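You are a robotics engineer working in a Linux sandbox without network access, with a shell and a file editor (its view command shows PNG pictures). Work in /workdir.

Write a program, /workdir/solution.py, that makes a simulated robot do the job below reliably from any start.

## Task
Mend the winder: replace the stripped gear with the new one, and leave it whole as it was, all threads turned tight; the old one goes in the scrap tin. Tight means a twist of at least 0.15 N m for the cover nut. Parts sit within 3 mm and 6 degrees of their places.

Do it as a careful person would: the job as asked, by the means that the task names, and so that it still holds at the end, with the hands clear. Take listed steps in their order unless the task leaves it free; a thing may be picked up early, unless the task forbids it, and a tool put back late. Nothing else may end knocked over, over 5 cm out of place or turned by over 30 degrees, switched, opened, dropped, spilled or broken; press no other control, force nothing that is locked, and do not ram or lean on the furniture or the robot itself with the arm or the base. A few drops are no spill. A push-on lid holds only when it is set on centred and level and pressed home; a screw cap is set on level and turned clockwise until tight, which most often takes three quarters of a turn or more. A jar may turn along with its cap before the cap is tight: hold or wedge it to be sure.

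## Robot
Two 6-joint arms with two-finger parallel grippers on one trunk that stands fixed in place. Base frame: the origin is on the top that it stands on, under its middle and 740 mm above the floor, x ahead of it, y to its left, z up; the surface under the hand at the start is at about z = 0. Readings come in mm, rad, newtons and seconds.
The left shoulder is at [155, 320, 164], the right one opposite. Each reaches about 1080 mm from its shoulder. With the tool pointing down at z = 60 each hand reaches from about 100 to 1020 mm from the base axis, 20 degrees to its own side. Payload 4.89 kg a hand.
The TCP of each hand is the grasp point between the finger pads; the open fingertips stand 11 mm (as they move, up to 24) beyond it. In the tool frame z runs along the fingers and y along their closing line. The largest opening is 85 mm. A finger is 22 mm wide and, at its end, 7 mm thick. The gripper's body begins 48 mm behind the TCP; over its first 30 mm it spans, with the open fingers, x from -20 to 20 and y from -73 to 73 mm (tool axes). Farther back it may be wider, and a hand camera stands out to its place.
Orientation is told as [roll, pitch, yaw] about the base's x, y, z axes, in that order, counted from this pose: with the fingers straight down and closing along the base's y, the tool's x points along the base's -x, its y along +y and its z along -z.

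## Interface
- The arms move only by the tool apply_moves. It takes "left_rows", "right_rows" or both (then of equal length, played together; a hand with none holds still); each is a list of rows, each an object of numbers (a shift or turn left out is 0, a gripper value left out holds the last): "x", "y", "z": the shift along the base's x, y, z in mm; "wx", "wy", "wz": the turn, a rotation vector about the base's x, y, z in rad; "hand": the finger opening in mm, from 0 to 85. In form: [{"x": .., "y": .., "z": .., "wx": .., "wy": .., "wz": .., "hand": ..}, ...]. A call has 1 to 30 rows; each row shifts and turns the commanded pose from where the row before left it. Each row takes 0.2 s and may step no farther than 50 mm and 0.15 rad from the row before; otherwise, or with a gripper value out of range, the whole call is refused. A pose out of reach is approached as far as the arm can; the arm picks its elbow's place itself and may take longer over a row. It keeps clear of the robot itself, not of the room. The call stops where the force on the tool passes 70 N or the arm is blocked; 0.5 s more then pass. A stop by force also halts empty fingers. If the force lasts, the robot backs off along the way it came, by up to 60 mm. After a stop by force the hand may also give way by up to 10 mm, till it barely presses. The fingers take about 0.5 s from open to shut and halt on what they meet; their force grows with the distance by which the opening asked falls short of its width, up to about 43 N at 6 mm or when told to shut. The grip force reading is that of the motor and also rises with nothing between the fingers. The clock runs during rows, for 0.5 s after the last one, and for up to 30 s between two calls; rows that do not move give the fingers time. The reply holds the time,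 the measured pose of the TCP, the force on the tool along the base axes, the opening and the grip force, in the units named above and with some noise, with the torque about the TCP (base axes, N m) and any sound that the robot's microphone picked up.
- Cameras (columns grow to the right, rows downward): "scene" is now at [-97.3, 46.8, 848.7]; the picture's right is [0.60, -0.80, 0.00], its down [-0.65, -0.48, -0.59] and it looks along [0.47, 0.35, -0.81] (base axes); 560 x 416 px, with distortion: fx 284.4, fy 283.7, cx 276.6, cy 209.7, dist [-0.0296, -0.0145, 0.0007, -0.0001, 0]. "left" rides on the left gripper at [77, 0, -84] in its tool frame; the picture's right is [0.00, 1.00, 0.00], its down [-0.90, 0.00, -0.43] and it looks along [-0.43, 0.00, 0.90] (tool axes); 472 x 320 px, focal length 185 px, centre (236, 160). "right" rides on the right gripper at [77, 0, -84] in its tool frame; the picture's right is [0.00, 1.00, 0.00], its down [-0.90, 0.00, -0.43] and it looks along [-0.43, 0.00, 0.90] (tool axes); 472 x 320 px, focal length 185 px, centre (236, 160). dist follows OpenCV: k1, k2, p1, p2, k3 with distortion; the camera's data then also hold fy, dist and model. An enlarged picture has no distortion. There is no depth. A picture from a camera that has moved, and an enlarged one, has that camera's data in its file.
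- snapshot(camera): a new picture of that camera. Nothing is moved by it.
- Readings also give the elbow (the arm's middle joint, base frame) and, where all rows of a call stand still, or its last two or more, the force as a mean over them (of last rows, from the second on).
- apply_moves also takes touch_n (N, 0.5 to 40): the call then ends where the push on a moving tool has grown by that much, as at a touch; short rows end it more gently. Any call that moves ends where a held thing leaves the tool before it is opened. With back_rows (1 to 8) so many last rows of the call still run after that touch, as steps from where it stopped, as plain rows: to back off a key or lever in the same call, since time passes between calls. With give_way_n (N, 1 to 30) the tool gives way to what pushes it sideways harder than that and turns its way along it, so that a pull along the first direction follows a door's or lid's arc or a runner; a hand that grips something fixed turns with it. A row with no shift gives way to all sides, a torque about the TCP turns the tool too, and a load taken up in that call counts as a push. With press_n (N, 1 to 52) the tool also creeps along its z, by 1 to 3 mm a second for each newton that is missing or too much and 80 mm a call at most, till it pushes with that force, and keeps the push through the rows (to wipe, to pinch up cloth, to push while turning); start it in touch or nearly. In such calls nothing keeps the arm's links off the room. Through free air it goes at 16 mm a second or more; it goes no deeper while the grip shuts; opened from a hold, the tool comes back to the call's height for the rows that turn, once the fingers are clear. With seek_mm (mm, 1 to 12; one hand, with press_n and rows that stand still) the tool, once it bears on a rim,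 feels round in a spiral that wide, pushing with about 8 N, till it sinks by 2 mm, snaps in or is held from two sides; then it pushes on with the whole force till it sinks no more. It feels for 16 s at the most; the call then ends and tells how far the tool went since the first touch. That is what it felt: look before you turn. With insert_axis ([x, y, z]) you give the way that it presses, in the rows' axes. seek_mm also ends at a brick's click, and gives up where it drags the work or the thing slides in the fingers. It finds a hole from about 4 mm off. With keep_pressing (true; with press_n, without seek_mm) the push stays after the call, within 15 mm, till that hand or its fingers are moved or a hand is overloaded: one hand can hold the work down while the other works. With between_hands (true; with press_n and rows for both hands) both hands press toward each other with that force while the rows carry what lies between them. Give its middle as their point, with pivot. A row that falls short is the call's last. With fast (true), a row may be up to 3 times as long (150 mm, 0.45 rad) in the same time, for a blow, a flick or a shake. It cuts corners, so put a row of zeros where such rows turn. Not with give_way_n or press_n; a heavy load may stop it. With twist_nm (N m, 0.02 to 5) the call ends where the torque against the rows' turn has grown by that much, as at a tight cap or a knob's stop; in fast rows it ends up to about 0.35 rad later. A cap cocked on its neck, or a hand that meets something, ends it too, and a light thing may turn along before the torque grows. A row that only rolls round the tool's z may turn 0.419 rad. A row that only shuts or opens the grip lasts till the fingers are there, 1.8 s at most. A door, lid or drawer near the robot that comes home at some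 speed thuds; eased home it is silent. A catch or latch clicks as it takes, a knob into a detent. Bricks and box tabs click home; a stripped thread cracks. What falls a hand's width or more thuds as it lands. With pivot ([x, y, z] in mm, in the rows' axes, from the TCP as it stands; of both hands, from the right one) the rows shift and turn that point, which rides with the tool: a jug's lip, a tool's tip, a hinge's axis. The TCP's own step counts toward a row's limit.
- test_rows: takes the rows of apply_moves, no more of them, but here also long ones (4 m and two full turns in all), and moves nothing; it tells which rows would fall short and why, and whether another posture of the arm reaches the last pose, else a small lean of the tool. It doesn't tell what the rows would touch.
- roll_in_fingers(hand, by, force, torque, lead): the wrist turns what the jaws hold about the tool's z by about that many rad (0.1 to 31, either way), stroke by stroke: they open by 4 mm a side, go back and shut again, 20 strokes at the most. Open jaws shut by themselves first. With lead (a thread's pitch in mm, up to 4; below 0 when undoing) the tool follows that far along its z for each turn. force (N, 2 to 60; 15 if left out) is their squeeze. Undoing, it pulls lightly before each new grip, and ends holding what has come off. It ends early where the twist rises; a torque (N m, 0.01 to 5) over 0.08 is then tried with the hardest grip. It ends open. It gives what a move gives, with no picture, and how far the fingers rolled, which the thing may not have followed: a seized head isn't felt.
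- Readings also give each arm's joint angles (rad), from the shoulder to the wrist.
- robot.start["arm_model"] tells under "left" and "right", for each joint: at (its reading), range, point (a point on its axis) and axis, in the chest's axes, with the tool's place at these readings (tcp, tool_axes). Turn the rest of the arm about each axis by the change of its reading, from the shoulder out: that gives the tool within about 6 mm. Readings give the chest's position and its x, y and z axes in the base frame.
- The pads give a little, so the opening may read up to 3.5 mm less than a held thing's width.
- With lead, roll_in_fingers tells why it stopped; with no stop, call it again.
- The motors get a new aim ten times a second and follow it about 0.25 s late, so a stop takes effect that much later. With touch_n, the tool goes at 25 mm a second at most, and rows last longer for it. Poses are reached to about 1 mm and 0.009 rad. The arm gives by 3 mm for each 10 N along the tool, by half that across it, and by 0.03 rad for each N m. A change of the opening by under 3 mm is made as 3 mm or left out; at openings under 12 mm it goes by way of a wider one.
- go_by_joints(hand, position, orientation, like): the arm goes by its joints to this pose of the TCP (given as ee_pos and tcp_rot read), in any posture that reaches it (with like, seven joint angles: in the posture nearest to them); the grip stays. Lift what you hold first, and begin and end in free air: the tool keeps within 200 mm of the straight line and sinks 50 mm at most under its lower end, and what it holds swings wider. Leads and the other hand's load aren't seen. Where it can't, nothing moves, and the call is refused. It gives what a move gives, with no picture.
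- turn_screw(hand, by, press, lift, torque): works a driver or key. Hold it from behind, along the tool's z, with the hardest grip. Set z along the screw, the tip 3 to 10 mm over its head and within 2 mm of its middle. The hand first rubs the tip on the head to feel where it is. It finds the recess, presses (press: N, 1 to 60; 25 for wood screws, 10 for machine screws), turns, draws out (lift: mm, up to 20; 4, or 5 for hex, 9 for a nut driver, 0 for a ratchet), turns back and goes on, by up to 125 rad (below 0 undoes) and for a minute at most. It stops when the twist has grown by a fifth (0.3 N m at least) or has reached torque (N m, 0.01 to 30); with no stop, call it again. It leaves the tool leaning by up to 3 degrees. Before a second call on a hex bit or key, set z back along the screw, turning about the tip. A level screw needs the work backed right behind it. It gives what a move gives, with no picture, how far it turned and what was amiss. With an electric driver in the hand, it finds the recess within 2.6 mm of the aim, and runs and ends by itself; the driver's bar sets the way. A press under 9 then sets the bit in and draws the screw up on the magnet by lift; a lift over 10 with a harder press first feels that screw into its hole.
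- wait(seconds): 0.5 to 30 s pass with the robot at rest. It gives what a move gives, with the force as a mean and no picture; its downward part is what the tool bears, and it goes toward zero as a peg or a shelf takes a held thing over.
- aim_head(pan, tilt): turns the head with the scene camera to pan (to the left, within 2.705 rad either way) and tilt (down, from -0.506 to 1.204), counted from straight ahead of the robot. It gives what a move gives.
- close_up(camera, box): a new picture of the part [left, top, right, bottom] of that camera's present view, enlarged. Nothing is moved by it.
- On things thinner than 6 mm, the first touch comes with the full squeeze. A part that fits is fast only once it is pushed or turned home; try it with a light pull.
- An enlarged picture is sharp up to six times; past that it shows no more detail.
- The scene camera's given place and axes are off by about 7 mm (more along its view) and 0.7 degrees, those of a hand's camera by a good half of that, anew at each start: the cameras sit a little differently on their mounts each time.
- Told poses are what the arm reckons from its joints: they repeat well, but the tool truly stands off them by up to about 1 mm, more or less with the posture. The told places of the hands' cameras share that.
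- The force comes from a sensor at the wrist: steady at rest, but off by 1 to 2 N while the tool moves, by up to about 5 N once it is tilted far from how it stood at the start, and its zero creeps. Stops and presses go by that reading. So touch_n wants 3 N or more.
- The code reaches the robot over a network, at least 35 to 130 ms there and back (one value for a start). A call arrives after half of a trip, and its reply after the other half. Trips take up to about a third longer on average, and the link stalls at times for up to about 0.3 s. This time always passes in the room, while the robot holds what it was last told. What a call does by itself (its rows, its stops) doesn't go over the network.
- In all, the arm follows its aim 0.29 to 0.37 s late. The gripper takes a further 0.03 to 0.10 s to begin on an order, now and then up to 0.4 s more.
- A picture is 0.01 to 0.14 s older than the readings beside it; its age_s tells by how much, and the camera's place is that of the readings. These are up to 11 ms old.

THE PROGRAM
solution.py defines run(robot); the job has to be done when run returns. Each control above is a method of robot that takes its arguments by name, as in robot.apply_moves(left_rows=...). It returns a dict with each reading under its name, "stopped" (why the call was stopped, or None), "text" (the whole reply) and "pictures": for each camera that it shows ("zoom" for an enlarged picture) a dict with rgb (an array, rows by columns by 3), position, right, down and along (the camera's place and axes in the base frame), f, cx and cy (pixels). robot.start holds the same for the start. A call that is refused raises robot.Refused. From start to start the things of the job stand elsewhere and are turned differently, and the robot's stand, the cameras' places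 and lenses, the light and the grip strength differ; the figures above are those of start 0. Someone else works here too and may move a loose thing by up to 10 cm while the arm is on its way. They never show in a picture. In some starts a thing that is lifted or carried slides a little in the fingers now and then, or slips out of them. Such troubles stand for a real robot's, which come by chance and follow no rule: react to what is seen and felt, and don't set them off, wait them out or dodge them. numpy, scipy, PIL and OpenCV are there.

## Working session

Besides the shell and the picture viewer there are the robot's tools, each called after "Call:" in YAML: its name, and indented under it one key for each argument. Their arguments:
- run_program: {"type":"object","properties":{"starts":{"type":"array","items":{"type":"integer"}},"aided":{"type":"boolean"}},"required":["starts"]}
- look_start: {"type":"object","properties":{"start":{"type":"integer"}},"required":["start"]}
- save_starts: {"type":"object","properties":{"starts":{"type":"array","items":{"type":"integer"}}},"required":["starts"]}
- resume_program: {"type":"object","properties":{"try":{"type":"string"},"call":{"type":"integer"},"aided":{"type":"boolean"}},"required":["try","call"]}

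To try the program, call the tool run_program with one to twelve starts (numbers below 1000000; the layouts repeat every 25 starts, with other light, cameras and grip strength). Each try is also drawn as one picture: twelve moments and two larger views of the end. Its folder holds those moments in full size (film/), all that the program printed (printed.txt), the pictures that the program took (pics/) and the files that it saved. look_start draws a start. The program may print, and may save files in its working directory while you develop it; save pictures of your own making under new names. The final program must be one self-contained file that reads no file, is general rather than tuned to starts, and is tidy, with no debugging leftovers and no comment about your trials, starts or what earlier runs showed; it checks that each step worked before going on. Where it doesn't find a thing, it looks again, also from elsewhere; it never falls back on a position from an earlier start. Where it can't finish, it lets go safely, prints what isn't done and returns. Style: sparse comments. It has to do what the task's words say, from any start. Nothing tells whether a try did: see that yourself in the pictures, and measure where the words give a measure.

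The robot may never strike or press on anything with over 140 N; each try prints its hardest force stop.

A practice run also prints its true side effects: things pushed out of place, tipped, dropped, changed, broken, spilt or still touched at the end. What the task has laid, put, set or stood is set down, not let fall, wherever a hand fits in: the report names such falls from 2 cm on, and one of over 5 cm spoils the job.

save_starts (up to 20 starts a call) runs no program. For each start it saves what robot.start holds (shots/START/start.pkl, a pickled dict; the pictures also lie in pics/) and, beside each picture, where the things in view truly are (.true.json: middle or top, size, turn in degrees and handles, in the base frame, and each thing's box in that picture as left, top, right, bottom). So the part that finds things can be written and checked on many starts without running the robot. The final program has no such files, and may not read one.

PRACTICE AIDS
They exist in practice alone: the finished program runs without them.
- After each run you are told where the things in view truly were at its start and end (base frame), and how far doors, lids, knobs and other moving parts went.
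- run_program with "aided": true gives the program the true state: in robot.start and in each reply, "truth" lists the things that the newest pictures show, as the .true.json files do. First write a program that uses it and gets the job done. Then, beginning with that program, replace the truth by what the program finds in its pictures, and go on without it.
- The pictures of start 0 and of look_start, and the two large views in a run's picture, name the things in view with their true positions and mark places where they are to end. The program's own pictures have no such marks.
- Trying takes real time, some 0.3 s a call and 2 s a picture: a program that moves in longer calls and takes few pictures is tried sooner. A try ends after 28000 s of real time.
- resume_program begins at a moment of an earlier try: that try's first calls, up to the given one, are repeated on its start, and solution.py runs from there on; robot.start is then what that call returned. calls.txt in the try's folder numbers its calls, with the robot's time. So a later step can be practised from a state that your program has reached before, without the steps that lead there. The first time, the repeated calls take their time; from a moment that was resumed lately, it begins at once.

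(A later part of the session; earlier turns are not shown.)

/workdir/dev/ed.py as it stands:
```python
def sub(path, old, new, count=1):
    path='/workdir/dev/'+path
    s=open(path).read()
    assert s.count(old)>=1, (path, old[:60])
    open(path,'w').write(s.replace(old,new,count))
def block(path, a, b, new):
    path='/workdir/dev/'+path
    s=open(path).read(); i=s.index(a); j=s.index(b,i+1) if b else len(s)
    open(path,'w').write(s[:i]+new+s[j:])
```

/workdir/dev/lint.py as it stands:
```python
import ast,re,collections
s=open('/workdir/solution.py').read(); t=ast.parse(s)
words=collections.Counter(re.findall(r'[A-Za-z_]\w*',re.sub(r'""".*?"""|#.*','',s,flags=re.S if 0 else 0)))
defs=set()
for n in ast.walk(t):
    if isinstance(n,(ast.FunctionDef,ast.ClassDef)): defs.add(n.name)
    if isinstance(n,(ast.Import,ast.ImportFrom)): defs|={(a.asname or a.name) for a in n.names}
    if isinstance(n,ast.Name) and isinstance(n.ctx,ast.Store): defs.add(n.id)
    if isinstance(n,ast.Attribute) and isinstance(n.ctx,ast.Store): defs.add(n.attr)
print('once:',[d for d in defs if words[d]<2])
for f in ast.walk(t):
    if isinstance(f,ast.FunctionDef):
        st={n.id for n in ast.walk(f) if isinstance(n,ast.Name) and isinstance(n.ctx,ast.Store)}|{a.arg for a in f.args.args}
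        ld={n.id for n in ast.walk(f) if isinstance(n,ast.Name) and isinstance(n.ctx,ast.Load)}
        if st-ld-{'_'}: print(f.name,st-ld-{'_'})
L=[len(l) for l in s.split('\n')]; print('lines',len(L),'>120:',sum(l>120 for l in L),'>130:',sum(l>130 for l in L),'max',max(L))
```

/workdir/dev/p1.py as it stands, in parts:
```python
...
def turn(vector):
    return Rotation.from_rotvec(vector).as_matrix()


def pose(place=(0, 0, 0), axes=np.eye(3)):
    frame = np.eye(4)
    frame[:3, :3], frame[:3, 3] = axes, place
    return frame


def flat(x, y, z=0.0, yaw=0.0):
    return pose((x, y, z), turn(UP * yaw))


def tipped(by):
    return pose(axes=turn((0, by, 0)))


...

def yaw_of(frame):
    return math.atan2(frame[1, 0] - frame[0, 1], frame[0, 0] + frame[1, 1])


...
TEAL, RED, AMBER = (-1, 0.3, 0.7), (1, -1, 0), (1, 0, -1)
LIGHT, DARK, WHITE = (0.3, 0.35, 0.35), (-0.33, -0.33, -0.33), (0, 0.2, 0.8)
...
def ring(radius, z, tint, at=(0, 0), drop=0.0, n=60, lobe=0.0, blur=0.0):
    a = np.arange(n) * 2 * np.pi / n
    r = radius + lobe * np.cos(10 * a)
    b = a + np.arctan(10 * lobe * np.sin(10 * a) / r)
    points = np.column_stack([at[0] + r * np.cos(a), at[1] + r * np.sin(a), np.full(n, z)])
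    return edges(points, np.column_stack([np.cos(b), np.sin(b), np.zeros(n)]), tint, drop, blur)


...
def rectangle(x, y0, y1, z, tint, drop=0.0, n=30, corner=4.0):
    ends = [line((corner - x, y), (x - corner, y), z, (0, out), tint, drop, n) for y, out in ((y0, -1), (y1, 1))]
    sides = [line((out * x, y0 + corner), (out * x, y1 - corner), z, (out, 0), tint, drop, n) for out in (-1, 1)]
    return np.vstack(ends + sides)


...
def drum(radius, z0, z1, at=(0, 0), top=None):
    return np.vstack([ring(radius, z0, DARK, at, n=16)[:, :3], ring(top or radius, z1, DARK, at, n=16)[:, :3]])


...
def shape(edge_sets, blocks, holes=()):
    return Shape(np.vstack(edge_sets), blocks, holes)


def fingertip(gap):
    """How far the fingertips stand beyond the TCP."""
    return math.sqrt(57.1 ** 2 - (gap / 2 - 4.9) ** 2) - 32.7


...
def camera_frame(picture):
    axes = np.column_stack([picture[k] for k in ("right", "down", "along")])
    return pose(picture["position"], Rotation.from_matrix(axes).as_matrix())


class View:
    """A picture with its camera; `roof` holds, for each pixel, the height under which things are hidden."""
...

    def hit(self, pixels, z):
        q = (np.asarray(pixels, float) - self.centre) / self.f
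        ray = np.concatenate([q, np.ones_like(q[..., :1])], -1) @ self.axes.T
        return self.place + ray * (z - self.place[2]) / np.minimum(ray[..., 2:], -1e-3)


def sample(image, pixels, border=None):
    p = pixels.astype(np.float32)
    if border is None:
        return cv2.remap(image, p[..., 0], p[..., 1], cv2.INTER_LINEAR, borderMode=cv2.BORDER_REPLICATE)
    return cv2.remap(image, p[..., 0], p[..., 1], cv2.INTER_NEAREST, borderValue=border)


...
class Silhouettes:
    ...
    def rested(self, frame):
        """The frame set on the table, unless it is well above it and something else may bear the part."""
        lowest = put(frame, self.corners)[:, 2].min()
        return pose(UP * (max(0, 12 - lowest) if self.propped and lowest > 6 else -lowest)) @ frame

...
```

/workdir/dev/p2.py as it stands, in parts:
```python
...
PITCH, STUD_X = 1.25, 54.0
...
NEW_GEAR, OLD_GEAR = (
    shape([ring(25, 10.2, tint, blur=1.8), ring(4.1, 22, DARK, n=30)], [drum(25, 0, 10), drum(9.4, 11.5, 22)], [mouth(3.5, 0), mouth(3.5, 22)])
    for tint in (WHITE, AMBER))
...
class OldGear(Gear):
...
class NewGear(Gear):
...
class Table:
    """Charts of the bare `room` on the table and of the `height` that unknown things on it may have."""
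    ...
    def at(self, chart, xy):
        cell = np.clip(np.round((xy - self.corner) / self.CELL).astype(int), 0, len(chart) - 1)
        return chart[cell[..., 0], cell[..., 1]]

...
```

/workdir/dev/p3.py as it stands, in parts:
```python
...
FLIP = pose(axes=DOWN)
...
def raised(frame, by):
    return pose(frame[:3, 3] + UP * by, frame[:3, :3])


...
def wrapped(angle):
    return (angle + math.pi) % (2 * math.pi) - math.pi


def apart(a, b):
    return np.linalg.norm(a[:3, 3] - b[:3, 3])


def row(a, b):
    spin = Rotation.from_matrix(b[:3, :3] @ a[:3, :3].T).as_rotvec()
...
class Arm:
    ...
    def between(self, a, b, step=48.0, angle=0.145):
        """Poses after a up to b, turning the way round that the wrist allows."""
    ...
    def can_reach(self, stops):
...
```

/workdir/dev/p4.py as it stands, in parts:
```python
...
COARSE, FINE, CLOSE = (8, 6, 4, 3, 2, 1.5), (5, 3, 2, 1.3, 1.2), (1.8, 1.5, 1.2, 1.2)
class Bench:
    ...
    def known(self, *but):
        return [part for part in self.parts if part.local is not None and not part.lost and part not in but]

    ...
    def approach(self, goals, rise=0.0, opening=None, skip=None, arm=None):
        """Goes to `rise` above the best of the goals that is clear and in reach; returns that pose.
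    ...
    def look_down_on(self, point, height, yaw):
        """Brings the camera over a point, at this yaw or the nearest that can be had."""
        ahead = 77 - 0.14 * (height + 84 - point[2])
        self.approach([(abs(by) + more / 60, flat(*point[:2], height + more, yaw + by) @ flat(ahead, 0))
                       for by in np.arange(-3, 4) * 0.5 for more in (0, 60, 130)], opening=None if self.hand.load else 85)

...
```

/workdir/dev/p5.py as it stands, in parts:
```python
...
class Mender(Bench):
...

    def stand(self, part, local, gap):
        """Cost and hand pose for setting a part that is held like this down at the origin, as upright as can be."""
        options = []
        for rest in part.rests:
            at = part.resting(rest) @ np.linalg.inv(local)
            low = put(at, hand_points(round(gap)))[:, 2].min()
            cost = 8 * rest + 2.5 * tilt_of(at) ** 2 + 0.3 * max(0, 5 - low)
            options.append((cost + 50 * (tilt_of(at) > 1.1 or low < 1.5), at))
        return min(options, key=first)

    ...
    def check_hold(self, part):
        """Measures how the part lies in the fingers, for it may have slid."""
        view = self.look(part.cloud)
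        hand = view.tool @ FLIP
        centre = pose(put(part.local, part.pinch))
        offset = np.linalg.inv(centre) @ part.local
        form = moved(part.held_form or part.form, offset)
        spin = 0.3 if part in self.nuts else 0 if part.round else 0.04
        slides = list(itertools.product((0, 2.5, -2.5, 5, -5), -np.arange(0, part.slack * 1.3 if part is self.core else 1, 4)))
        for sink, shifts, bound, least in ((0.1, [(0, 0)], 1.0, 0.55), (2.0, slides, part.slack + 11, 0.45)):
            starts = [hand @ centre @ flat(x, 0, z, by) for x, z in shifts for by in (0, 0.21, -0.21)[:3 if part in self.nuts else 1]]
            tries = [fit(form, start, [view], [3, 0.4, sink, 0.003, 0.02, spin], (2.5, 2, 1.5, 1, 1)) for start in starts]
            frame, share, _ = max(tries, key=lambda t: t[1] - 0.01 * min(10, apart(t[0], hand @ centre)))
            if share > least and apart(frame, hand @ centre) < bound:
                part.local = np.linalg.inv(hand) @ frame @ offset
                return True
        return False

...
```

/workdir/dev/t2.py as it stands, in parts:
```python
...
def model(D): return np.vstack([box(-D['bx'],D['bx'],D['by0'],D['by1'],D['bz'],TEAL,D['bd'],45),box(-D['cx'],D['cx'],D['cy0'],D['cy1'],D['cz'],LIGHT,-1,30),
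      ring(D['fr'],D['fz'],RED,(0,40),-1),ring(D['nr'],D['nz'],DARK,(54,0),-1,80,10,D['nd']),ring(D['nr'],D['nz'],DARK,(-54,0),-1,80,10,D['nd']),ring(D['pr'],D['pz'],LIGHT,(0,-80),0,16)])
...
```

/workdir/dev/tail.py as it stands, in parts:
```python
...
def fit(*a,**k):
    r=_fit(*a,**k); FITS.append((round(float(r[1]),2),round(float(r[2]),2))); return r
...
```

```bash
cd /workdir/dev; python3 - <<'E'
from ed import *
block('p1.py','''
    def hit(self''','''

def sample(''','')
sub('p5.py','''    def stand(self, part, local, gap):''','''    @staticmethod
    def stand(part, local, gap):''')
E
grep -n ".\{121,\}" p[1-5].py | cut -c1-175
```

```text
p1.py:108:             (8, [(g + 7, t - 10), (g + 12, t - 14), (g + 22, t - 44), (g + 22, t - 56), (g + 2, t - 56), (g + 2, t - 36)]),
p1.py:111:    blocks = [np.array([(x, side * y, z) for x in (-w, w) for y, z in corners]) for w, corners in links for side in (-1, 1)]
p1.py:161:        return cv2.medianBlur(((np.ptp(ratio, axis=2) < 0.14) & (np.abs(ratio.mean(2) + 0.18) < 0.47)).astype(np.uint8), 3)
p1.py:200:    """Looks across each model edge for the picture's edge: points, slopes, misses (mm), weights, in sight, px per mm."""
p1.py:227:    weight = usable * (strength > 2) * np.minimum(strength / 8, 1) * np.minimum(scale / 1.5, 1) ** 2 / (1 + model[:, 10])
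p1.py:342:                    trial = self.rested(pose(middle + step[:3] * self.part.span, turn(step[3:] * 3)) @ pose(-middle) @ frame)
p1.py:346:        misses = sum(miss[:3, 2] @ frame[:3, 2] > 0.85 and np.linalg.norm((miss - frame)[:3, 3]) < 20 for miss in self.part.misses)
p1.py:353:        for tilt, (z, leaning) in itertools.product(part.rests, [(0, False)] + [(high, False), (high, True)] * self.propped):
p1.py:355:                tries.append((0, self.rested(flat(*self.point[:2], z, yaw) @ tipped(tilt) @ pose(-part.middle)), leaning))
p2.py:56:    [rectangle(67.8, -21.05, 55.75, 5, LIGHT), ring(4.6, 5, DARK, (-STUD_X, 0), n=20), ring(4.6, 5, DARK, (STUD_X, 0), n=20)],
p2.py:65:CORE = shape([ring(27.7, 4.2, RED, drop=3), ring(14.9, 74.5, RED, drop=-1, n=30)], [drum(28, 0, 5), drum(18.5, 6, 76, top=14.5)])
p2.py:67:    shape([ring(25, 10.2, tint, blur=1.8), ring(4.1, 22, DARK, n=30)], [drum(25, 0, 10), drum(9.4, 11.5, 22)], [mouth(3.5, 0), mouth(3.5, 22)])
p2.py:93:    Fingers take it from above at `pinch`, where it is `width` thick, or, when it has fallen over, by one of its `waists`.
p3.py:97:        return top + np.outer((25, 50, 75, 100, 100, 100, 100, 100), inward) + np.outer((0, 0, 0, -10, 30, 65, 100, 135), across)
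p4.py:19:        self.old, self.new = OldGear("stripped gear", OLD_GEAR, flat(0, 0, 20)), NewGear("new gear", NEW_GEAR, flat(0, 0, 20))
p4.py:40:            picture = self.robot.close_up(camera="left", box=[*map(float, np.r_[middle - half, middle + half])])["pictures"]["zoom"]
p4.py:41:        return View(picture, self.mount, camera_frame(picture) @ np.linalg.inv(self.eye) @ FLIP, self.hand.gap, self.gain)
p4.py:115:                need = min(room + np.linalg.norm((at - end)[:2, 3]) / 2 + 30 * np.abs(at - end)[:3, :3].max() for end, room in ends)
p4.py:129:                    if min(map(clearance, arm.between(over, goal, 10))) > min(4, ends[1][1] - 1) and arm.can_reach([*across, goal, *then]):
p4.py:166:                       for by in np.arange(-3, 4) * 0.5 for more in (0, 60, 130)], opening=None if self.hand.load else 85)
p4.py:177:                goals += [(cost + 0.2 * abs(twist), eye @ flat(0, 0, 0, twist) @ flat(77, 0)) for twist in np.arange(-2, 3) * 0.6]
p4.py:211:        frame, share, _ = fit(whole, self.winder.frame, views, [20, 20, 0, 0, 0, 0.2], (12, *COARSE, 1.2, 1.2), mount=self.mount)
p4.py:223:        self.table = Table(views, [block for part in self.known() for block in part.blocks], self.winder.frame[:2, 3], self.hand.foot)
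p4.py:271:        fits = [fit(part.standing_form or part.form, start, views, spread, reaches, others) for start in starts if views]
p4.py:289:        if np.linalg.norm(off) < 2.5 and -4 < up < part.entry and (part.round or abs(wrapped(yaw - yaw_of(self.winder.frame))) < 0.1):
p4.py:291:            part.local = raised(part.seat, up * (up > 2.5)) @ flat(0, 0, 0, (yaw - yaw_of(self.winder.frame)) * part.round)
p5.py:23:                yield (3.0 if part is self.core else 0.3) * abs(by), tips @ flat(-4 * np.sign(pitch), 0, fingertip(part.width))
p5.py:163:        slides = list(itertools.product((0, 2.5, -2.5, 5, -5), -np.arange(0, part.slack * 1.3 if part is self.core else 1, 4)))
p5.py:165:            starts = [hand @ centre @ flat(x, 0, z, by) for x, z in shifts for by in (0, 0.21, -0.21)[:3 if part in self.nuts else 1]]
p5.py:166:            tries = [fit(form, start, [view], [3, 0.4, sink, 0.003, 0.02, spin], (2.5, 2, 1.5, 1, 1)) for start in starts]
p5.py:253:        """Rolls the wrist to a reading, following the thread by `lead`; returns the angle and whether it was stopped."""
p5.py:308:        usable = (self.table.at(self.table.room, spots) > radius + 10) & (gap > 25) & (reach > 290) & (reach < 640) & (spots[:, 0] > 130)
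p5.py:309:        cost = np.linalg.norm(spots - self.hand.aim[:2, 3], axis=1) / 100 + np.maximum(0, 50 - gap) / 15 + np.maximum(0, 80 - tall_gap) / 30
p5.py:417:        """Holds the part over its seat, with a new grip if the first is in doubt; returns the hand's pose that seats it."""
```

```bash
cd /workdir/dev; cp ../solution.py /tmp/before.py; python3 - <<'E'
from ed import *
S=lambda f,a,b: sub(f,a,b)
S('p1.py','''             (8, [(g + 7, t - 10), (g + 12, t - 14), (g + 22, t - 44), (g + 22, t - 56), (g + 2, t - 56), (g + 2, t - 36)]),''','''             (8, [(g + 7, t - 10), (g + 12, t - 14), (g + 22, t - 44), (g + 22, t - 56), (g + 2, t - 56),
                  (g + 2, t - 36)]),''')
S('p1.py','''    blocks = [np.array([(x, side * y, z) for x in (-w, w) for y, z in corners]) for w, corners in links for side in (-1, 1)]''','''    blocks = [np.array([(x, side * y, z) for x in (-w, w) for y, z in corners])
              for w, corners in links for side in (-1, 1)]''')
S('p1.py','''        return cv2.medianBlur(((np.ptp(ratio, axis=2) < 0.14) & (np.abs(ratio.mean(2) + 0.18) < 0.47)).astype(np.uint8), 3)''','''        like = (np.ptp(ratio, axis=2) < 0.14) & (np.abs(ratio.mean(2) + 0.18) < 0.47)
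        return cv2.medianBlur(like.astype(np.uint8), 3)''')
S('p1.py','''Looks across each model edge for the picture's edge: points, slopes, misses (mm), weights, in sight, px per mm.''','''Looks across each model edge for the picture's: points, slopes, misses (mm), weights, in sight, px per mm.''')
S('p1.py','''    weight = usable * (strength > 2) * np.minimum(strength / 8, 1) * np.minimum(scale / 1.5, 1) ** 2 / (1 + model[:, 10])''','''    sharpness = np.minimum(scale / 1.5, 1) ** 2 / (1 + model[:, 10])
    weight = usable * (strength > 2) * np.minimum(strength / 8, 1) * sharpness''')
S('p1.py','''                    trial = self.rested(pose(middle + step[:3] * self.part.span, turn(step[3:] * 3)) @ pose(-middle) @ frame)''','''                    change = pose(middle + step[:3] * self.part.span, turn(step[3:] * 3)) @ pose(-middle)
                    trial = self.rested(change @ frame)''')
S('p1.py','''        misses = sum(miss[:3, 2] @ frame[:3, 2] > 0.85 and np.linalg.norm((miss - frame)[:3, 3]) < 20 for miss in self.part.misses)''','''        misses = sum(miss[:3, 2] @ frame[:3, 2] > 0.85 and apart(miss, frame) < 20 for miss in self.part.misses)''')
S('p3.py','''def apart(a, b):
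    return np.linalg.norm(a[:3, 3] - b[:3, 3])


''','')
S('p1.py','''def yaw_of(frame):''','''def apart(a, b):
    return np.linalg.norm(a[:3, 3] - b[:3, 3])


def yaw_of(frame):''')
S('p1.py','''        for tilt, (z, leaning) in itertools.product(part.rests, [(0, False)] + [(high, False), (high, True)] * self.propped):''','''        levels = [(0, False)] + [(high, False), (high, True)] * self.propped
        for tilt, (z, leaning) in itertools.product(part.rests, levels):''')
S('p1.py','''                tries.append((0, self.rested(flat(*self.point[:2], z, yaw) @ tipped(tilt) @ pose(-part.middle)), leaning))''','''                frame = flat(*self.point[:2], z, yaw) @ tipped(tilt) @ pose(-part.middle)
                tries.append((0, self.rested(frame), leaning))''')
S('p2.py','''[rectangle(67.8, -21.05, 55.75, 5, LIGHT), ring(4.6, 5, DARK, (-STUD_X, 0), n=20), ring(4.6, 5, DARK, (STUD_X, 0), n=20)],''','''[rectangle(67.8, -21.05, 55.75, 5, LIGHT)] + [ring(4.6, 5, DARK, (x, 0), n=20) for x in (-STUD_X, STUD_X)],''')
S('p2.py','''CORE = shape([ring(27.7, 4.2, RED, drop=3), ring(14.9, 74.5, RED, drop=-1, n=30)], [drum(28, 0, 5), drum(18.5, 6, 76, top=14.5)])''','''CORE = shape(
    [ring(27.7, 4.2, RED, drop=3), ring(14.9, 74.5, RED, drop=-1, n=30)],
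    [drum(28, 0, 5), drum(18.5, 6, 76, top=14.5)])''')
S('p2.py','''ring(4.1, 22, DARK, n=30)], [drum(25, 0, 10), drum(9.4, 11.5, 22)], [mouth''','''ring(4.1, 22, DARK, n=30)],
          [drum(25, 0, 10), drum(9.4, 11.5, 22)], [mouth''')
S('p2.py','''    Fingers take it from above at `pinch`, where it is `width` thick, or, when it has fallen over, by one of its `waists`.
    It slides onto its `seat` from `entry` above it, and it can rest at the tilts in `rests`."""''','''    Fingers take it from above at `pinch`, where it is `width` thick, or, when it has fallen over, by one of its
    `waists`. It slides onto its `seat` from `entry` above it, and it can rest at the tilts in `rests`.
    `misses` are the frames at which picking it up has failed."""''')
S('p3.py','''        return top + np.outer((25, 50, 75, 100, 100, 100, 100, 100), inward) + np.outer((0, 0, 0, -10, 30, 65, 100, 135), across)''','''        line = [(25, 0), (50, 0), (75, 0), (100, -10), (100, 30), (100, 65), (100, 100), (100, 135)]
        return top + np.dot(line, [inward, across])'''.replace('line =','stations =').replace('dot(line','dot(stations'))
S('p4.py','''        self.old, self.new = OldGear("stripped gear", OLD_GEAR, flat(0, 0, 20)), NewGear("new gear", NEW_GEAR, flat(0, 0, 20))''','''        self.old = OldGear("stripped gear", OLD_GEAR, flat(0, 0, 20))
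        self.new = NewGear("new gear", NEW_GEAR, flat(0, 0, 20))''')
S('p4.py','''            picture = self.robot.close_up(camera="left", box=[*map(float, np.r_[middle - half, middle + half])])["pictures"]["zoom"]
        return View(picture, self.mount, camera_frame(picture) @ np.linalg.inv(self.eye) @ FLIP, self.hand.gap, self.gain)''','''            box = np.r_[middle - half, middle + half].tolist()
            picture = self.robot.close_up(camera="left", box=box)["pictures"]["zoom"]
        tool = camera_frame(picture) @ np.linalg.inv(self.eye) @ FLIP
        return View(picture, self.mount, tool, self.hand.gap, self.gain)''')
S('p4.py','''30 * np.abs(at - end)[:3, :3].max() for end, room in ends)''','''30 * np.abs(at - end)[:3, :3].max()
                           for end, room in ends)''')
S('p4.py','''                    if min(map(clearance, arm.between(over, goal, 10))) > min(4, ends[1][1] - 1) and arm.can_reach([*across, goal, *then]):''','''                    descent = min(map(clearance, arm.between(over, goal, 10)))
                    if descent > min(4, ends[1][1] - 1) and arm.can_reach([*across, goal, *then]):''')
S('p4.py','''        self.approach([(abs(by) + more / 60, flat(*point[:2], height + more, yaw + by) @ flat(ahead, 0))
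                       for by in np.arange(-3, 4) * 0.5 for more in (0, 60, 130)], opening=None if self.hand.load else 85)''','''        goals = [(abs(by) + more / 60, flat(*point[:2], height + more, yaw + by) @ flat(ahead, 0))
                 for by in np.arange(-3, 4) * 0.5 for more in (0, 60, 130)]
        self.approach(goals, opening=None if self.hand.load else 85)''')
S('p4.py','''@ flat(77, 0)) for twist in np.arange(-2, 3) * 0.6]''','''@ flat(77, 0))
                          for twist in np.arange(-2, 3) * 0.6]''')
S('p4.py','''        frame, share, _ = fit(whole, self.winder.frame, views, [20, 20, 0, 0, 0, 0.2], (12, *COARSE, 1.2, 1.2), mount=self.mount)''','''        spread, reaches = [20, 20, 0, 0, 0, 0.2], (12, *COARSE, 1.2, 1.2)
        frame, share, _ = fit(whole, self.winder.frame, views, spread, reaches, mount=self.mount)''')
S('p4.py','''        self.table = Table(views, [block for part in self.known() for block in part.blocks], self.winder.frame[:2, 3], self.hand.foot)''','''        blocks = [block for part in self.known() for block in part.blocks]
        self.table = Table(views, blocks, self.winder.frame[:2, 3], self.hand.foot)''')
S('p4.py','''        fits = [fit(part.standing_form or part.form, start, views, spread, reaches, others) for start in starts if views]''','''        form = part.standing_form or part.form
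        fits = [fit(form, start, views, spread, reaches, others) for start in starts if views]''')
S('p4.py','''        if np.linalg.norm(off) < 2.5 and -4 < up < part.entry and (part.round or abs(wrapped(yaw - yaw_of(self.winder.frame))) < 0.1):
            part.on = self.winder
            part.local = raised(part.seat, up * (up > 2.5)) @ flat(0, 0, 0, (yaw - yaw_of(self.winder.frame)) * part.round)''','''        twist = wrapped(yaw - yaw_of(self.winder.frame))
        if np.linalg.norm(off) < 2.5 and -4 < up < part.entry and (part.round or abs(twist) < 0.1):
            part.on, part.local = self.winder, raised(part.seat, up * (up > 2.5)) @ flat(0, 0, 0, twist * part.round)''')
S('p5.py','''                yield (3.0 if part is self.core else 0.3) * abs(by), tips @ flat(-4 * np.sign(pitch), 0, fingertip(part.width))''','''                cost = (3.0 if part is self.core else 0.3) * abs(by)
                yield cost, tips @ flat(-4 * np.sign(pitch), 0, fingertip(part.width))''')
block('p5.py','''        slides = list(itertools''','''            frame, share, _ = max(tries''','''        sinks = np.arange(0, part.slack * 1.3, 4) if part is self.core else (0,)
        slides = list(itertools.product((0, 2.5, -2.5, 5, -5), sinks))
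        twists = (0, 0.21, -0.21) if part in self.nuts else (0,)
        for sink, shifts, bound, least in ((0.1, [(0, 0)], 1.0, 0.55), (2.0, slides, part.slack + 11, 0.45)):
            starts = [hand @ centre @ flat(x, 0, -z, by) for x, z in shifts for by in twists]
            spread = [3, 0.4, sink, 0.003, 0.02, spin]
            tries = [fit(form, start, [view], spread, (2.5, 2, 1.5, 1, 1)) for start in starts]
''')
S('p5.py','''following the thread by `lead`; returns the angle and whether it was stopped.''','''following the thread by `lead`; returns the angle and whether it stopped.''')
S('p5.py','''        usable = (self.table.at(self.table.room, spots) > radius + 10) & (gap > 25) & (reach > 290) & (reach < 640) & (spots[:, 0] > 130)
        cost = np.linalg.norm(spots - self.hand.aim[:2, 3], axis=1) / 100 + np.maximum(0, 50 - gap) / 15 + np.maximum(0, 80 - tall_gap) / 30''','''        usable = (self.table.at(self.table.room, spots) > radius + 10) & (gap > 25)
        usable &= (reach > 290) & (reach < 640) & (spots[:, 0] > 130)
        cost = np.linalg.norm(spots - self.hand.aim[:2, 3], axis=1) / 100
        cost += np.maximum(0, 50 - gap) / 15 + np.maximum(0, 80 - tall_gap) / 30''')
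S('p5.py','''Holds the part over its seat, with a new grip if the first is in doubt; returns the hand's pose that seats it.''','''Holds the part over its seat, with a second grip if the first is in doubt; returns the pose that seats it.''')
E
python3 build.py; python3 lint.py; python3 t19.py "(2,3,7)" 2>&1 | tail -4 | cut -c1-150; python3 build.py tail.py cap=1600
```

```text
1665 lines
once: ['run']
lines 1666 >120: 0 >130: 0 max 120
66:7 err [ 0.7 -0.5 -0.6] t23/23 awry 1 pick lean 21 place lean 17 tilt 0 grip [ -1.7  -0.  -15.6] 3s 1s
68:3 SNAG the new gear was not found 46s 0s
68:7 err [-1.1  0.2  0. ] t0/0 awry 0 2s 0s
70:7 err [-0.1  0.5  0.1] t125/126 awry 1 pick lean 19 place lean 16 tilt 101 grip [  1.8   0.  -14.4] 2s 1s
1782 lines
```

Call:
run_program:
  starts: [82,83,84,85,86,87,88,89,90,91,92,93]

```text
start 82: the program ran to its end; ended at 573 s after 418 calls; force stops 0; side effects: none; picture: runs/021_start82/film.png
truly, at the start (base frame, mm): crank wheel middle [260.0, 170.0, 46.0], turned -90.0 degrees; spindle pinion middle [260.0, 290.0, 43.0], turned -90.0 degrees; gear middle [402.0, 89.0, 11.0], turned -173.0 degrees; gear cover middle [260.0, 267.0, 55.0], turned -90.0 degrees; cover nut middle [206.0, 250.0, 58.0], turned -90.0 degrees; cover nut middle [314.0, 250.0, 58.0], turned -90.0 degrees; winding core middle [260.0, 290.0, 91.0], turned -90.0 degrees; stripped gear middle [260.0, 250.0, 31.0], turned -90.0 degrees; scrap tin top [304.0, 471.0, 4.0], turned -108.0 degrees; scrap tin middle [304.0, 471.0, 12.0], turned -108.0 degrees; practice yarn middle [640.0, 600.0, 44.0], turned -76.0 degrees; leaflet middle [590.0, 236.0, 133.0], turned -85.0 degrees; ball winder middle [260.0, 235.0, 55.0], turned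 -90.0 degrees; spares box middle [640.0, 790.0, 60.0], turned -86.0 degrees
truly, at the end (base frame, mm): crank wheel middle [260.0, 170.0, 46.0], turned -90.0 degrees; gear middle [259.0, 250.0, 31.0], turned 158.0 degrees; gear cover middle [259.0, 267.0, 54.0], turned -90.0 degrees; cover nut middle [205.0, 250.0, 58.0], turned -87.0 degrees; cover nut middle [313.0, 250.0, 58.0], turned 46.0 degrees; winding core middle [260.0, 290.0, 91.0], turned -90.0 degrees; stripped gear middle [312.0, 471.0, 15.0], turned 1.0 degrees; scrap tin top [304.0, 471.0, 4.0], turned -108.0 degrees; ball winder middle [259.0, 235.0, 55.0], turned -90.0 degrees; scrap tin middle [304.0, 471.0, 12.0], turned -108.0 degrees; spares box middle [640.0, -320.0, 60.0], turned -93.0 degrees; leaflet middle [590.0, 236.0, 133.0], turned -85.0 degrees
The winder is mended.
t 573.5 real 2949 tests 62 views 78

start 83: the program ran to its end; ended at 583 s after 364 calls; force stops 0; side effects: none; picture: runs/021_start83/film.png
truly, at the start (base frame, mm): crank wheel middle [310.0, 170.0, 46.0], turned -90.0 degrees; spindle pinion middle [310.0, 290.0, 43.0], turned -90.0 degrees; gear middle [277.0, 18.0, 11.0], turned -109.0 degrees; gear cover middle [310.0, 267.0, 55.0], turned -90.0 degrees; cover nut middle [256.0, 250.0, 58.0], turned -90.0 degrees; cover nut middle [364.0, 250.0, 58.0], turned -90.0 degrees; winding core middle [310.0, 290.0, 91.0], turned -90.0 degrees; stripped gear middle [310.0, 250.0, 31.0], turned -90.0 degrees; leaflet middle [575.0, 261.0, 133.0], turned -70.0 degrees; scrap tin middle [274.0, 520.0, 12.0], turned -80.0 degrees; practice yarn middle [690.0, 600.0, 44.0], turned -76.0 degrees; ball winder middle [310.0, 235.0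, 55.0], turned -90.0 degrees; spares box middle [690.0, 790.0, 60.0], turned -86.0 degrees
truly, at the end (base frame, mm): crank wheel middle [310.0, 170.0, 46.0], turned -90.0 degrees; gear middle [310.0, 251.0, 31.0], turned -139.0 degrees; gear cover middle [310.0, 268.0, 54.0], turned -90.0 degrees; cover nut middle [256.0, 250.0, 58.0], turned 36.0 degrees; cover nut middle [364.0, 250.0, 58.0], turned 23.0 degrees; winding core middle [310.0, 291.0, 91.0], turned -90.0 degrees; stripped gear middle [284.0, 522.0, 15.0], turned 0.0 degrees; scrap tin top [274.0, 520.0, 4.0], turned -80.0 degrees; ball winder middle [310.0, 236.0, 55.0], turned -90.0 degrees; leaflet middle [575.0, 261.0, 133.0], turned -70.0 degrees; scrap tin middle [274.0, 520.0, 12.0], turned -80.0 degrees; spares box middle [690.0, -320.0, 60.0], turned -93.0 degrees
The winder is mended.
t 582.6 real 2886 tests 34 views 78

start 84: the program ran to its end; ended at 615 s after 451 calls; force stops 0; side effects: none; picture: runs/021_start84/film.png
truly, at the start (base frame, mm): crank wheel middle [260.0, 170.0, 46.0], turned -90.0 degrees; spindle pinion middle [260.0, 290.0, 43.0], turned -90.0 degrees; gear middle [153.0, -7.0, 11.0], turned 17.0 degrees; gear cover middle [260.0, 267.0, 55.0], turned -90.0 degrees; cover nut middle [206.0, 250.0, 58.0], turned -90.0 degrees; cover nut middle [314.0, 250.0, 58.0], turned -90.0 degrees; winding core middle [260.0, 290.0, 91.0], turned -90.0 degrees; stripped gear middle [260.0, 250.0, 31.0], turned -90.0 degrees; scrap tin top [346.0, 498.0, 4.0], turned -52.0 degrees; scrap tin middle [346.0, 498.0, 12.0], turned -52.0 degrees; practice yarn middle [640.0, 600.0, 44.0], turned -76.0 degrees; leaflet middle [550.0, 265.0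, 133.0], turned -89.0 degrees; spares box middle [640.0, 790.0, 60.0], turned -86.0 degrees; ball winder middle [260.0, 235.0, 55.0], turned -90.0 degrees
truly, at the end (base frame, mm): crank wheel middle [259.0, 171.0, 46.0], turned -90.0 degrees; gear middle [260.0, 251.0, 31.0], turned 2.0 degrees; gear cover middle [260.0, 269.0, 54.0], turned -90.0 degrees; cover nut middle [206.0, 251.0, 58.0], turned -47.0 degrees; cover nut middle [314.0, 251.0, 58.0], turned 9.0 degrees; winding core middle [260.0, 291.0, 91.0], turned -90.0 degrees; stripped gear middle [347.0, 497.0, 15.0], turned -46.0 degrees; scrap tin top [346.0, 498.0, 4.0], turned -52.0 degrees; ball winder middle [260.0, 237.0, 55.0], turned -90.0 degrees; leaflet middle [550.0, 265.0, 133.0], turned -89.0 degrees; spares box middle [640.0, -320.0, 60.0], turned -93.0 degrees; scrap tin middle [346.0, 498.0, 12.0], turned -52.0 degrees
The winder is mended.
t 614.8 real 3088 tests 64 views 82

start 85: the program ran to its end; ended at 577 s after 422 calls; force stops 0; side effects: none; picture: runs/021_start85/film.png
truly, at the start (base frame, mm): crank wheel middle [260.0, 170.0, 46.0], turned -90.0 degrees; spindle pinion middle [260.0, 290.0, 43.0], turned -90.0 degrees; gear middle [411.0, 150.0, 11.0], turned -135.0 degrees; gear cover middle [260.0, 267.0, 55.0], turned -90.0 degrees; cover nut middle [206.0, 250.0, 58.0], turned -90.0 degrees; cover nut middle [314.0, 250.0, 58.0], turned -90.0 degrees; winding core middle [260.0, 290.0, 91.0], turned -90.0 degrees; stripped gear middle [260.0, 250.0, 31.0], turned -90.0 degrees; scrap tin top [340.0, 473.0, 4.0], turned -50.0 degrees; scrap tin middle [340.0, 473.0, 12.0], turned -50.0 degrees; practice yarn middle [640.0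, 600.0, 44.0], turned -76.0 degrees; leaflet middle [589.0, 292.0, 133.0], turned -92.0 degrees; ball winder middle [260.0, 235.0, 55.0], turned -90.0 degrees; spares box middle [640.0, 790.0, 60.0], turned -86.0 degrees
truly, at the end (base frame, mm): crank wheel middle [260.0, 170.0, 46.0], turned -90.0 degrees; gear middle [259.0, 250.0, 31.0], turned -180.0 degrees; gear cover middle [260.0, 267.0, 54.0], turned -90.0 degrees; cover nut middle [205.0, 250.0, 58.0], turned -81.0 degrees; cover nut middle [313.0, 250.0, 58.0], turned 36.0 degrees; winding core middle [259.0, 290.0, 91.0], turned -90.0 degrees; stripped gear middle [338.0, 475.0, 15.0], turned -45.0 degrees; scrap tin top [340.0, 473.0, 4.0], turned -50.0 degrees; ball winder middle [259.0, 235.0, 55.0], turned -90.0 degrees; scrap tin middle [340.0, 473.0, 12.0], turned -50.0 degrees; spares box middle [640.0, -320.0, 60.0], turned -93.0 degrees; leaflet middle [589.0, 292.0, 133.0], turned -92.0 degrees
The winder is mended.
t 577.4 real 2982 tests 62 views 78

start 86: the program ran to its end; ended at 565 s after 352 calls; force stops 0; side effects: none; picture: runs/021_start86/film.png
truly, at the start (base frame, mm): crank wheel middle [310.0, 170.0, 46.0], turned -90.0 degrees; spindle pinion middle [310.0, 290.0, 43.0], turned -90.0 degrees; gear middle [319.0, 34.0, 11.0], turned 54.0 degrees; gear cover middle [310.0, 267.0, 55.0], turned -90.0 degrees; cover nut middle [256.0, 250.0, 58.0], turned -90.0 degrees; cover nut middle [364.0, 250.0, 58.0], turned -90.0 degrees; winding core middle [310.0, 290.0, 91.0], turned -90.0 degrees; stripped gear middle [310.0, 250.0, 31.0], turned -90.0 degrees; scrap tin top [389.0, 516.0, 4.0], turned -88.0 degrees; leaflet middle [585.0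, 102.0, 133.0], turned -74.0 degrees; scrap tin middle [389.0, 516.0, 12.0], turned -88.0 degrees; practice yarn middle [690.0, 600.0, 44.0], turned -76.0 degrees; ball winder middle [310.0, 235.0, 55.0], turned -90.0 degrees; spares box middle [690.0, 790.0, 60.0], turned -86.0 degrees
truly, at the end (base frame, mm): crank wheel middle [309.0, 170.0, 46.0], turned -90.0 degrees; gear middle [309.0, 250.0, 31.0], turned 39.0 degrees; gear cover middle [309.0, 267.0, 54.0], turned -90.0 degrees; cover nut middle [255.0, 250.0, 58.0], turned 26.0 degrees; cover nut middle [363.0, 250.0, 58.0], turned 71.0 degrees; winding core middle [309.0, 290.0, 91.0], turned -89.0 degrees; stripped gear middle [386.0, 515.0, 15.0], turned -45.0 degrees; scrap tin top [389.0, 516.0, 4.0], turned -88.0 degrees; ball winder middle [309.0, 235.0, 55.0], turned -90.0 degrees; scrap tin middle [389.0, 516.0, 12.0], turned -88.0 degrees; leaflet middle [585.0, 102.0, 133.0], turned -74.0 degrees; spares box middle [690.0, -320.0, 60.0], turned -93.0 degrees
The winder is mended.
t 565.2 real 2847 tests 34 views 78

start 87: the program ran to its end; ended at 665 s after 467 calls; force stops 0; side effects: none; picture: runs/021_start87/film.png
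truly, at the start (base frame, mm): crank wheel middle [260.0, 170.0, 46.0], turned -90.0 degrees; gear middle [359.0, 36.0, 11.0], turned -49.0 degrees; gear cover middle [260.0, 268.0, 55.0], turned -90.0 degrees; cover nut middle [206.0, 250.0, 58.0], turned -90.0 degrees; cover nut middle [314.0, 250.0, 58.0], turned -90.0 degrees; winding core middle [260.0, 290.0, 91.0], turned -90.0 degrees; stripped gear middle [260.0, 250.0, 31.0], turned -90.0 degrees; scrap tin top [263.0, 483.0, 4.0], turned -98.0 degrees; scrap tin middle [263.0, 483.0, 12.0], turned -98.0 degrees; leaflet middle [564.0, 282.0, 133.0], turned -92.0 degrees; ball winder middle [260.0, 235.0, 55.0], turned -90.0 degrees; practice yarn middle [640.0, 600.0, 44.0], turned -76.0 degrees
truly, at the end (base frame, mm): crank wheel middle [260.0, 170.0, 46.0], turned -90.0 degrees; gear middle [260.0, 250.0, 31.0], turned -81.0 degrees; gear cover middle [260.0, 267.0, 54.0], turned -90.0 degrees; cover nut middle [206.0, 250.0, 58.0], turned -76.0 degrees; cover nut middle [314.0, 250.0, 58.0], turned 11.0 degrees; winding core middle [260.0, 290.0, 91.0], turned -90.0 degrees; stripped gear middle [272.0, 484.0, 15.0], turned 1.0 degrees; scrap tin top [263.0, 483.0, 4.0], turned -98.0 degrees; ball winder middle [260.0, 235.0, 55.0], turned -90.0 degrees; leaflet middle [564.0, 282.0, 133.0], turned -92.0 degrees; scrap tin middle [263.0, 483.0, 12.0], turned -98.0 degrees; spares box middle [640.0, -320.0, 60.0], turned -93.0 degrees
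The winder is mended.
t 665.3 real 3487 tests 62 views 78

start 88: the program ran to its end; ended at 557 s after 358 calls; force stops 0; side effects: none; picture: runs/021_start88/film.png
truly, at the start (base frame, mm): crank wheel middle [310.0, 120.0, 46.0], turned -90.0 degrees; spindle pinion middle [310.0, 240.0, 43.0], turned -90.0 degrees; gear middle [241.0, -91.0, 11.0], turned 15.0 degrees; gear cover middle [310.0, 217.0, 55.0], turned -90.0 degrees; cover nut middle [256.0, 200.0, 58.0], turned -90.0 degrees; cover nut middle [364.0, 200.0, 58.0], turned -90.0 degrees; winding core middle [310.0, 240.0, 91.0], turned -90.0 degrees; stripped gear middle [310.0, 200.0, 31.0], turned -90.0 degrees; scrap tin top [250.0, 402.0, 4.0], turned -98.0 degrees; leaflet middle [580.0, 189.0, 133.0], turned -75.0 degrees; ball winder middle [310.0, 185.0, 55.0], turned -90.0 degrees; practice yarn middle [690.0, 550.0, 44.0], turned -76.0 degrees; spares box middle [690.0, 740.0, 60.0], turned -86.0 degrees
truly, at the end (base frame, mm): crank wheel middle [309.0, 120.0, 46.0], turned -90.0 degrees; gear middle [310.0, 200.0, 31.0], turned 16.0 degrees; gear cover middle [310.0, 218.0, 55.0], turned -90.0 degrees; cover nut middle [255.0, 200.0, 58.0], turned 24.0 degrees; cover nut middle [363.0, 200.0, 58.0], turned 27.0 degrees; winding core middle [309.0, 240.0, 91.0], turned -89.0 degrees; stripped gear middle [258.0, 401.0, 15.0], turned 0.0 degrees; scrap tin top [250.0, 402.0, 4.0], turned -98.0 degrees; ball winder middle [309.0, 186.0, 55.0], turned -90.0 degrees; scrap tin middle [250.0, 402.0, 12.0], turned -98.0 degrees; leaflet middle [580.0, 189.0, 133.0], turned -75.0 degrees; spares box middle [690.0, -370.0, 60.0], turned -93.0 degrees
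The winder is mended.
t 557.3 real 2768 tests 34 views 78

start 89: the program ran to its end; ended at 544 s after 369 calls; force stops 0; side effects: none; picture: runs/021_start89/film.png
truly, at the start (base frame, mm): crank wheel middle [310.0, 120.0, 46.0], turned -90.0 degrees; spindle pinion middle [310.0, 240.0, 43.0], turned -90.0 degrees; gear middle [142.0, 258.0, 11.0], turned 67.0 degrees; gear cover middle [310.0, 217.0, 55.0], turned -90.0 degrees; cover nut middle [256.0, 200.0, 58.0], turned -90.0 degrees; cover nut middle [364.0, 200.0, 58.0], turned -90.0 degrees; winding core middle [310.0, 240.0, 91.0], turned -90.0 degrees; stripped gear middle [310.0, 200.0, 31.0], turned -90.0 degrees; scrap tin top [451.0, 415.0, 4.0], turned -111.0 degrees; scrap tin middle [451.0, 415.0, 12.0], turned -111.0 degrees; leaflet middle [623.0, 73.0, 133.0], turned -93.0 degrees; ball winder middle [310.0, 185.0, 55.0], turned -90.0 degrees; practice yarn middle [690.0, 550.0, 44.0], turned -76.0 degrees; spares box middle [690.0, 740.0, 60.0], turned -86.0 degrees
truly, at the end (base frame, mm): crank wheel middle [310.0, 120.0, 46.0], turned -90.0 degrees; gear middle [310.0, 200.0, 31.0], turned 38.0 degrees; gear cover middle [311.0, 218.0, 54.0], turned -90.0 degrees; cover nut middle [256.0, 200.0, 58.0], turned 79.0 degrees; cover nut middle [364.0, 200.0, 58.0], turned 57.0 degrees; winding core middle [311.0, 240.0, 91.0], turned -90.0 degrees; stripped gear middle [461.0, 414.0, 15.0], turned 0.0 degrees; scrap tin top [451.0, 415.0, 4.0], turned -111.0 degrees; ball winder middle [310.0, 186.0, 55.0], turned -90.0 degrees; scrap tin middle [451.0, 415.0, 12.0], turned -111.0 degrees; spares box middle [690.0, -370.0, 60.0], turned -93.0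 degrees; leaflet middle [623.0, 73.0, 133.0], turned -93.0 degrees
The winder is mended.
t 543.5 real 2698 tests 36 views 82

start 90: the program ran to its end; ended at 551 s after 337 calls; force stops 0; side effects: none; picture: runs/021_start90/film.png
truly, at the start (base frame, mm): crank wheel middle [310.0, 120.0, 46.0], turned -90.0 degrees; spindle pinion middle [310.0, 240.0, 43.0], turned -90.0 degrees; gear middle [429.0, 72.0, 11.0], turned -74.0 degrees; gear cover middle [310.0, 217.0, 55.0], turned -90.0 degrees; cover nut middle [256.0, 200.0, 58.0], turned -90.0 degrees; cover nut middle [364.0, 200.0, 58.0], turned -90.0 degrees; winding core middle [310.0, 240.0, 91.0], turned -90.0 degrees; stripped gear middle [310.0, 200.0, 31.0], turned -90.0 degrees; scrap tin top [293.0, 491.0, 4.0], turned -54.0 degrees; scrap tin middle [293.0, 491.0, 12.0], turned -54.0 degrees; practice yarn middle [690.0, 550.0, 44.0], turned -76.0 degrees; spares box middle [690.0, 740.0, 60.0], turned -86.0 degrees; ball winder middle [310.0, 185.0, 55.0], turned -90.0 degrees; leaflet middle [581.0, 263.0, 133.0], turned -90.0 degrees
truly, at the end (base frame, mm): crank wheel middle [310.0, 120.0, 46.0], turned -90.0 degrees; gear middle [310.0, 200.0, 31.0], turned -105.0 degrees; gear cover middle [310.0, 217.0, 54.0], turned -90.0 degrees; cover nut middle [256.0, 200.0, 58.0], turned 2.0 degrees; cover nut middle [364.0, 200.0, 58.0], turned 48.0 degrees; winding core middle [310.0, 240.0, 91.0], turned -90.0 degrees; stripped gear middle [301.0, 493.0, 15.0], turned 0.0 degrees; scrap tin top [293.0, 491.0, 4.0], turned -54.0 degrees; ball winder middle [310.0, 185.0, 55.0], turned -90.0 degrees; leaflet middle [581.0, 263.0, 133.0], turned -90.0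 degrees; scrap tin middle [293.0, 491.0, 12.0], turned -54.0 degrees; spares box middle [690.0, -370.0, 60.0], turned -93.0 degrees
The winder is mended.
t 550.5 real 2828 tests 34 views 78

start 91: the program ran to its end; ended at 531 s after 348 calls; force stops 0; side effects: none; picture: runs/021_start91/film.png
truly, at the start (base frame, mm): crank wheel middle [310.0, 120.0, 46.0], turned -90.0 degrees; spindle pinion middle [310.0, 240.0, 43.0], turned -90.0 degrees; gear middle [209.0, -7.0, 11.0], turned -34.0 degrees; gear cover middle [310.0, 218.0, 55.0], turned -90.0 degrees; cover nut middle [256.0, 200.0, 58.0], turned -90.0 degrees; cover nut middle [364.0, 200.0, 58.0], turned -90.0 degrees; winding core middle [310.0, 240.0, 91.0], turned -90.0 degrees; stripped gear middle [310.0, 200.0, 31.0], turned -90.0 degrees; scrap tin top [423.0, 439.0, 4.0], turned -60.0 degrees; leaflet middle [611.0, 93.0, 133.0], turned -83.0 degrees; spares box middle [690.0, 740.0, 60.0], turned -86.0 degrees; practice yarn middle [690.0, 550.0, 44.0], turned -76.0 degrees; ball winder middle [310.0, 185.0, 55.0], turned -90.0 degrees; scrap tin middle [423.0, 439.0, 12.0], turned -60.0 degrees
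truly, at the end (base frame, mm): crank wheel middle [309.0, 120.0, 46.0], turned -90.0 degrees; gear middle [309.0, 200.0, 31.0], turned -50.0 degrees; gear cover middle [309.0, 218.0, 55.0], turned -90.0 degrees; cover nut middle [255.0, 200.0, 58.0], turned 71.0 degrees; cover nut middle [363.0, 200.0, 58.0], turned 31.0 degrees; winding core middle [310.0, 240.0, 91.0], turned -90.0 degrees; stripped gear middle [422.0, 439.0, 15.0], turned -45.0 degrees; scrap tin top [423.0, 439.0, 4.0], turned -60.0 degrees; ball winder middle [309.0, 185.0, 55.0], turned -90.0 degrees; scrap tin middle [423.0, 439.0, 12.0], turned -60.0 degrees; leaflet middle [611.0, 93.0, 133.0], turned -83.0 degrees; spares box middle [690.0, -370.0, 60.0], turned -93.0 degrees
The winder is mended.
t 531.3 real 2739 tests 34 views 78

start 92: the program ran to its end; ended at 539 s after 348 calls; force stops 0; side effects: none; picture: runs/021_start92/film.png
truly, at the start (base frame, mm): crank wheel middle [310.0, 120.0, 46.0], turned -90.0 degrees; spindle pinion middle [310.0, 240.0, 43.0], turned -90.0 degrees; gear middle [439.0, 154.0, 11.0], turned -75.0 degrees; gear cover middle [310.0, 217.0, 55.0], turned -90.0 degrees; cover nut middle [256.0, 200.0, 58.0], turned -90.0 degrees; cover nut middle [364.0, 200.0, 58.0], turned -90.0 degrees; winding core middle [310.0, 240.0, 91.0], turned -90.0 degrees; stripped gear middle [310.0, 200.0, 31.0], turned -90.0 degrees; scrap tin top [381.0, 460.0, 4.0], turned -60.0 degrees; leaflet middle [615.0, 115.0, 133.0], turned -84.0 degrees; ball winder middle [310.0, 185.0, 55.0], turned -90.0 degrees; scrap tin middle [381.0, 460.0, 12.0], turned -60.0 degrees; practice yarn middle [690.0, 550.0, 44.0], turned -76.0 degrees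; spares box middle [690.0, 740.0, 60.0], turned -86.0 degrees
truly, at the end (base frame, mm): crank wheel middle [309.0, 120.0, 46.0], turned -90.0 degrees; gear middle [309.0, 201.0, 31.0], turned -120.0 degrees; gear cover middle [309.0, 218.0, 54.0], turned -90.0 degrees; cover nut middle [255.0, 200.0, 58.0], turned 24.0 degrees; cover nut middle [363.0, 201.0, 58.0], turned 7.0 degrees; winding core middle [309.0, 241.0, 91.0], turned -89.0 degrees; stripped gear middle [380.0, 462.0, 15.0], turned -45.0 degrees; scrap tin top [381.0, 460.0, 4.0], turned -60.0 degrees; ball winder middle [309.0, 186.0, 55.0], turned -90.0 degrees; scrap tin middle [381.0, 460.0, 12.0], turned -60.0 degrees; leaflet middle [615.0, 115.0, 133.0], turned -84.0 degrees; spares box middle [690.0, -370.0, 60.0], turned -93.0 degrees
The winder is mended.
t 538.6 real 2840 tests 34 views 78

start 93: the program ran to its end; ended at 548 s after 358 calls; force stops 0; side effects: none; picture: runs/021_start93/film.png
truly, at the start (base frame, mm): crank wheel middle [310.0, 120.0, 46.0], turned -90.0 degrees; spindle pinion middle [310.0, 240.0, 43.0], turned -90.0 degrees; gear middle [191.0, -56.0, 11.0], turned -155.0 degrees; gear cover middle [310.0, 217.0, 55.0], turned -90.0 degrees; cover nut middle [256.0, 200.0, 58.0], turned -90.0 degrees; cover nut middle [364.0, 200.0, 58.0], turned -90.0 degrees; winding core middle [310.0, 240.0, 91.0], turned -90.0 degrees; stripped gear middle [310.0, 200.0, 31.0], turned -90.0 degrees; scrap tin top [429.0, 433.0, 4.0], turned -65.0 degrees; ball winder middle [310.0, 185.0, 55.0], turned -90.0 degrees; leaflet middle [666.0, 156.0, 133.0], turned -91.0 degrees; scrap tin middle [429.0, 433.0, 12.0], turned -65.0 degrees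; practice yarn middle [690.0, 550.0, 44.0], turned -76.0 degrees; spares box middle [690.0, 740.0, 60.0], turned -86.0 degrees
truly, at the end (base frame, mm): crank wheel middle [310.0, 120.0, 46.0], turned -90.0 degrees; gear middle [310.0, 200.0, 31.0], turned -170.0 degrees; gear cover middle [311.0, 218.0, 54.0], turned -90.0 degrees; cover nut middle [256.0, 200.0, 58.0], turned 18.0 degrees; cover nut middle [364.0, 200.0, 58.0], turned 30.0 degrees; winding core middle [310.0, 240.0, 91.0], turned -90.0 degrees; stripped gear middle [428.0, 434.0, 15.0], turned -45.0 degrees; scrap tin top [429.0, 433.0, 4.0], turned -65.0 degrees; ball winder middle [310.0, 185.0, 55.0], turned -90.0 degrees; scrap tin middle [429.0, 433.0, 12.0], turned -65.0 degrees; spares box middle [690.0, -370.0, 60.0], turned -93.0 degrees; leaflet middle [666.0, 156.0, 133.0], turned -91.0 degrees
The winder is mended.
t 548.2 real 2792 tests 35 views 82
```

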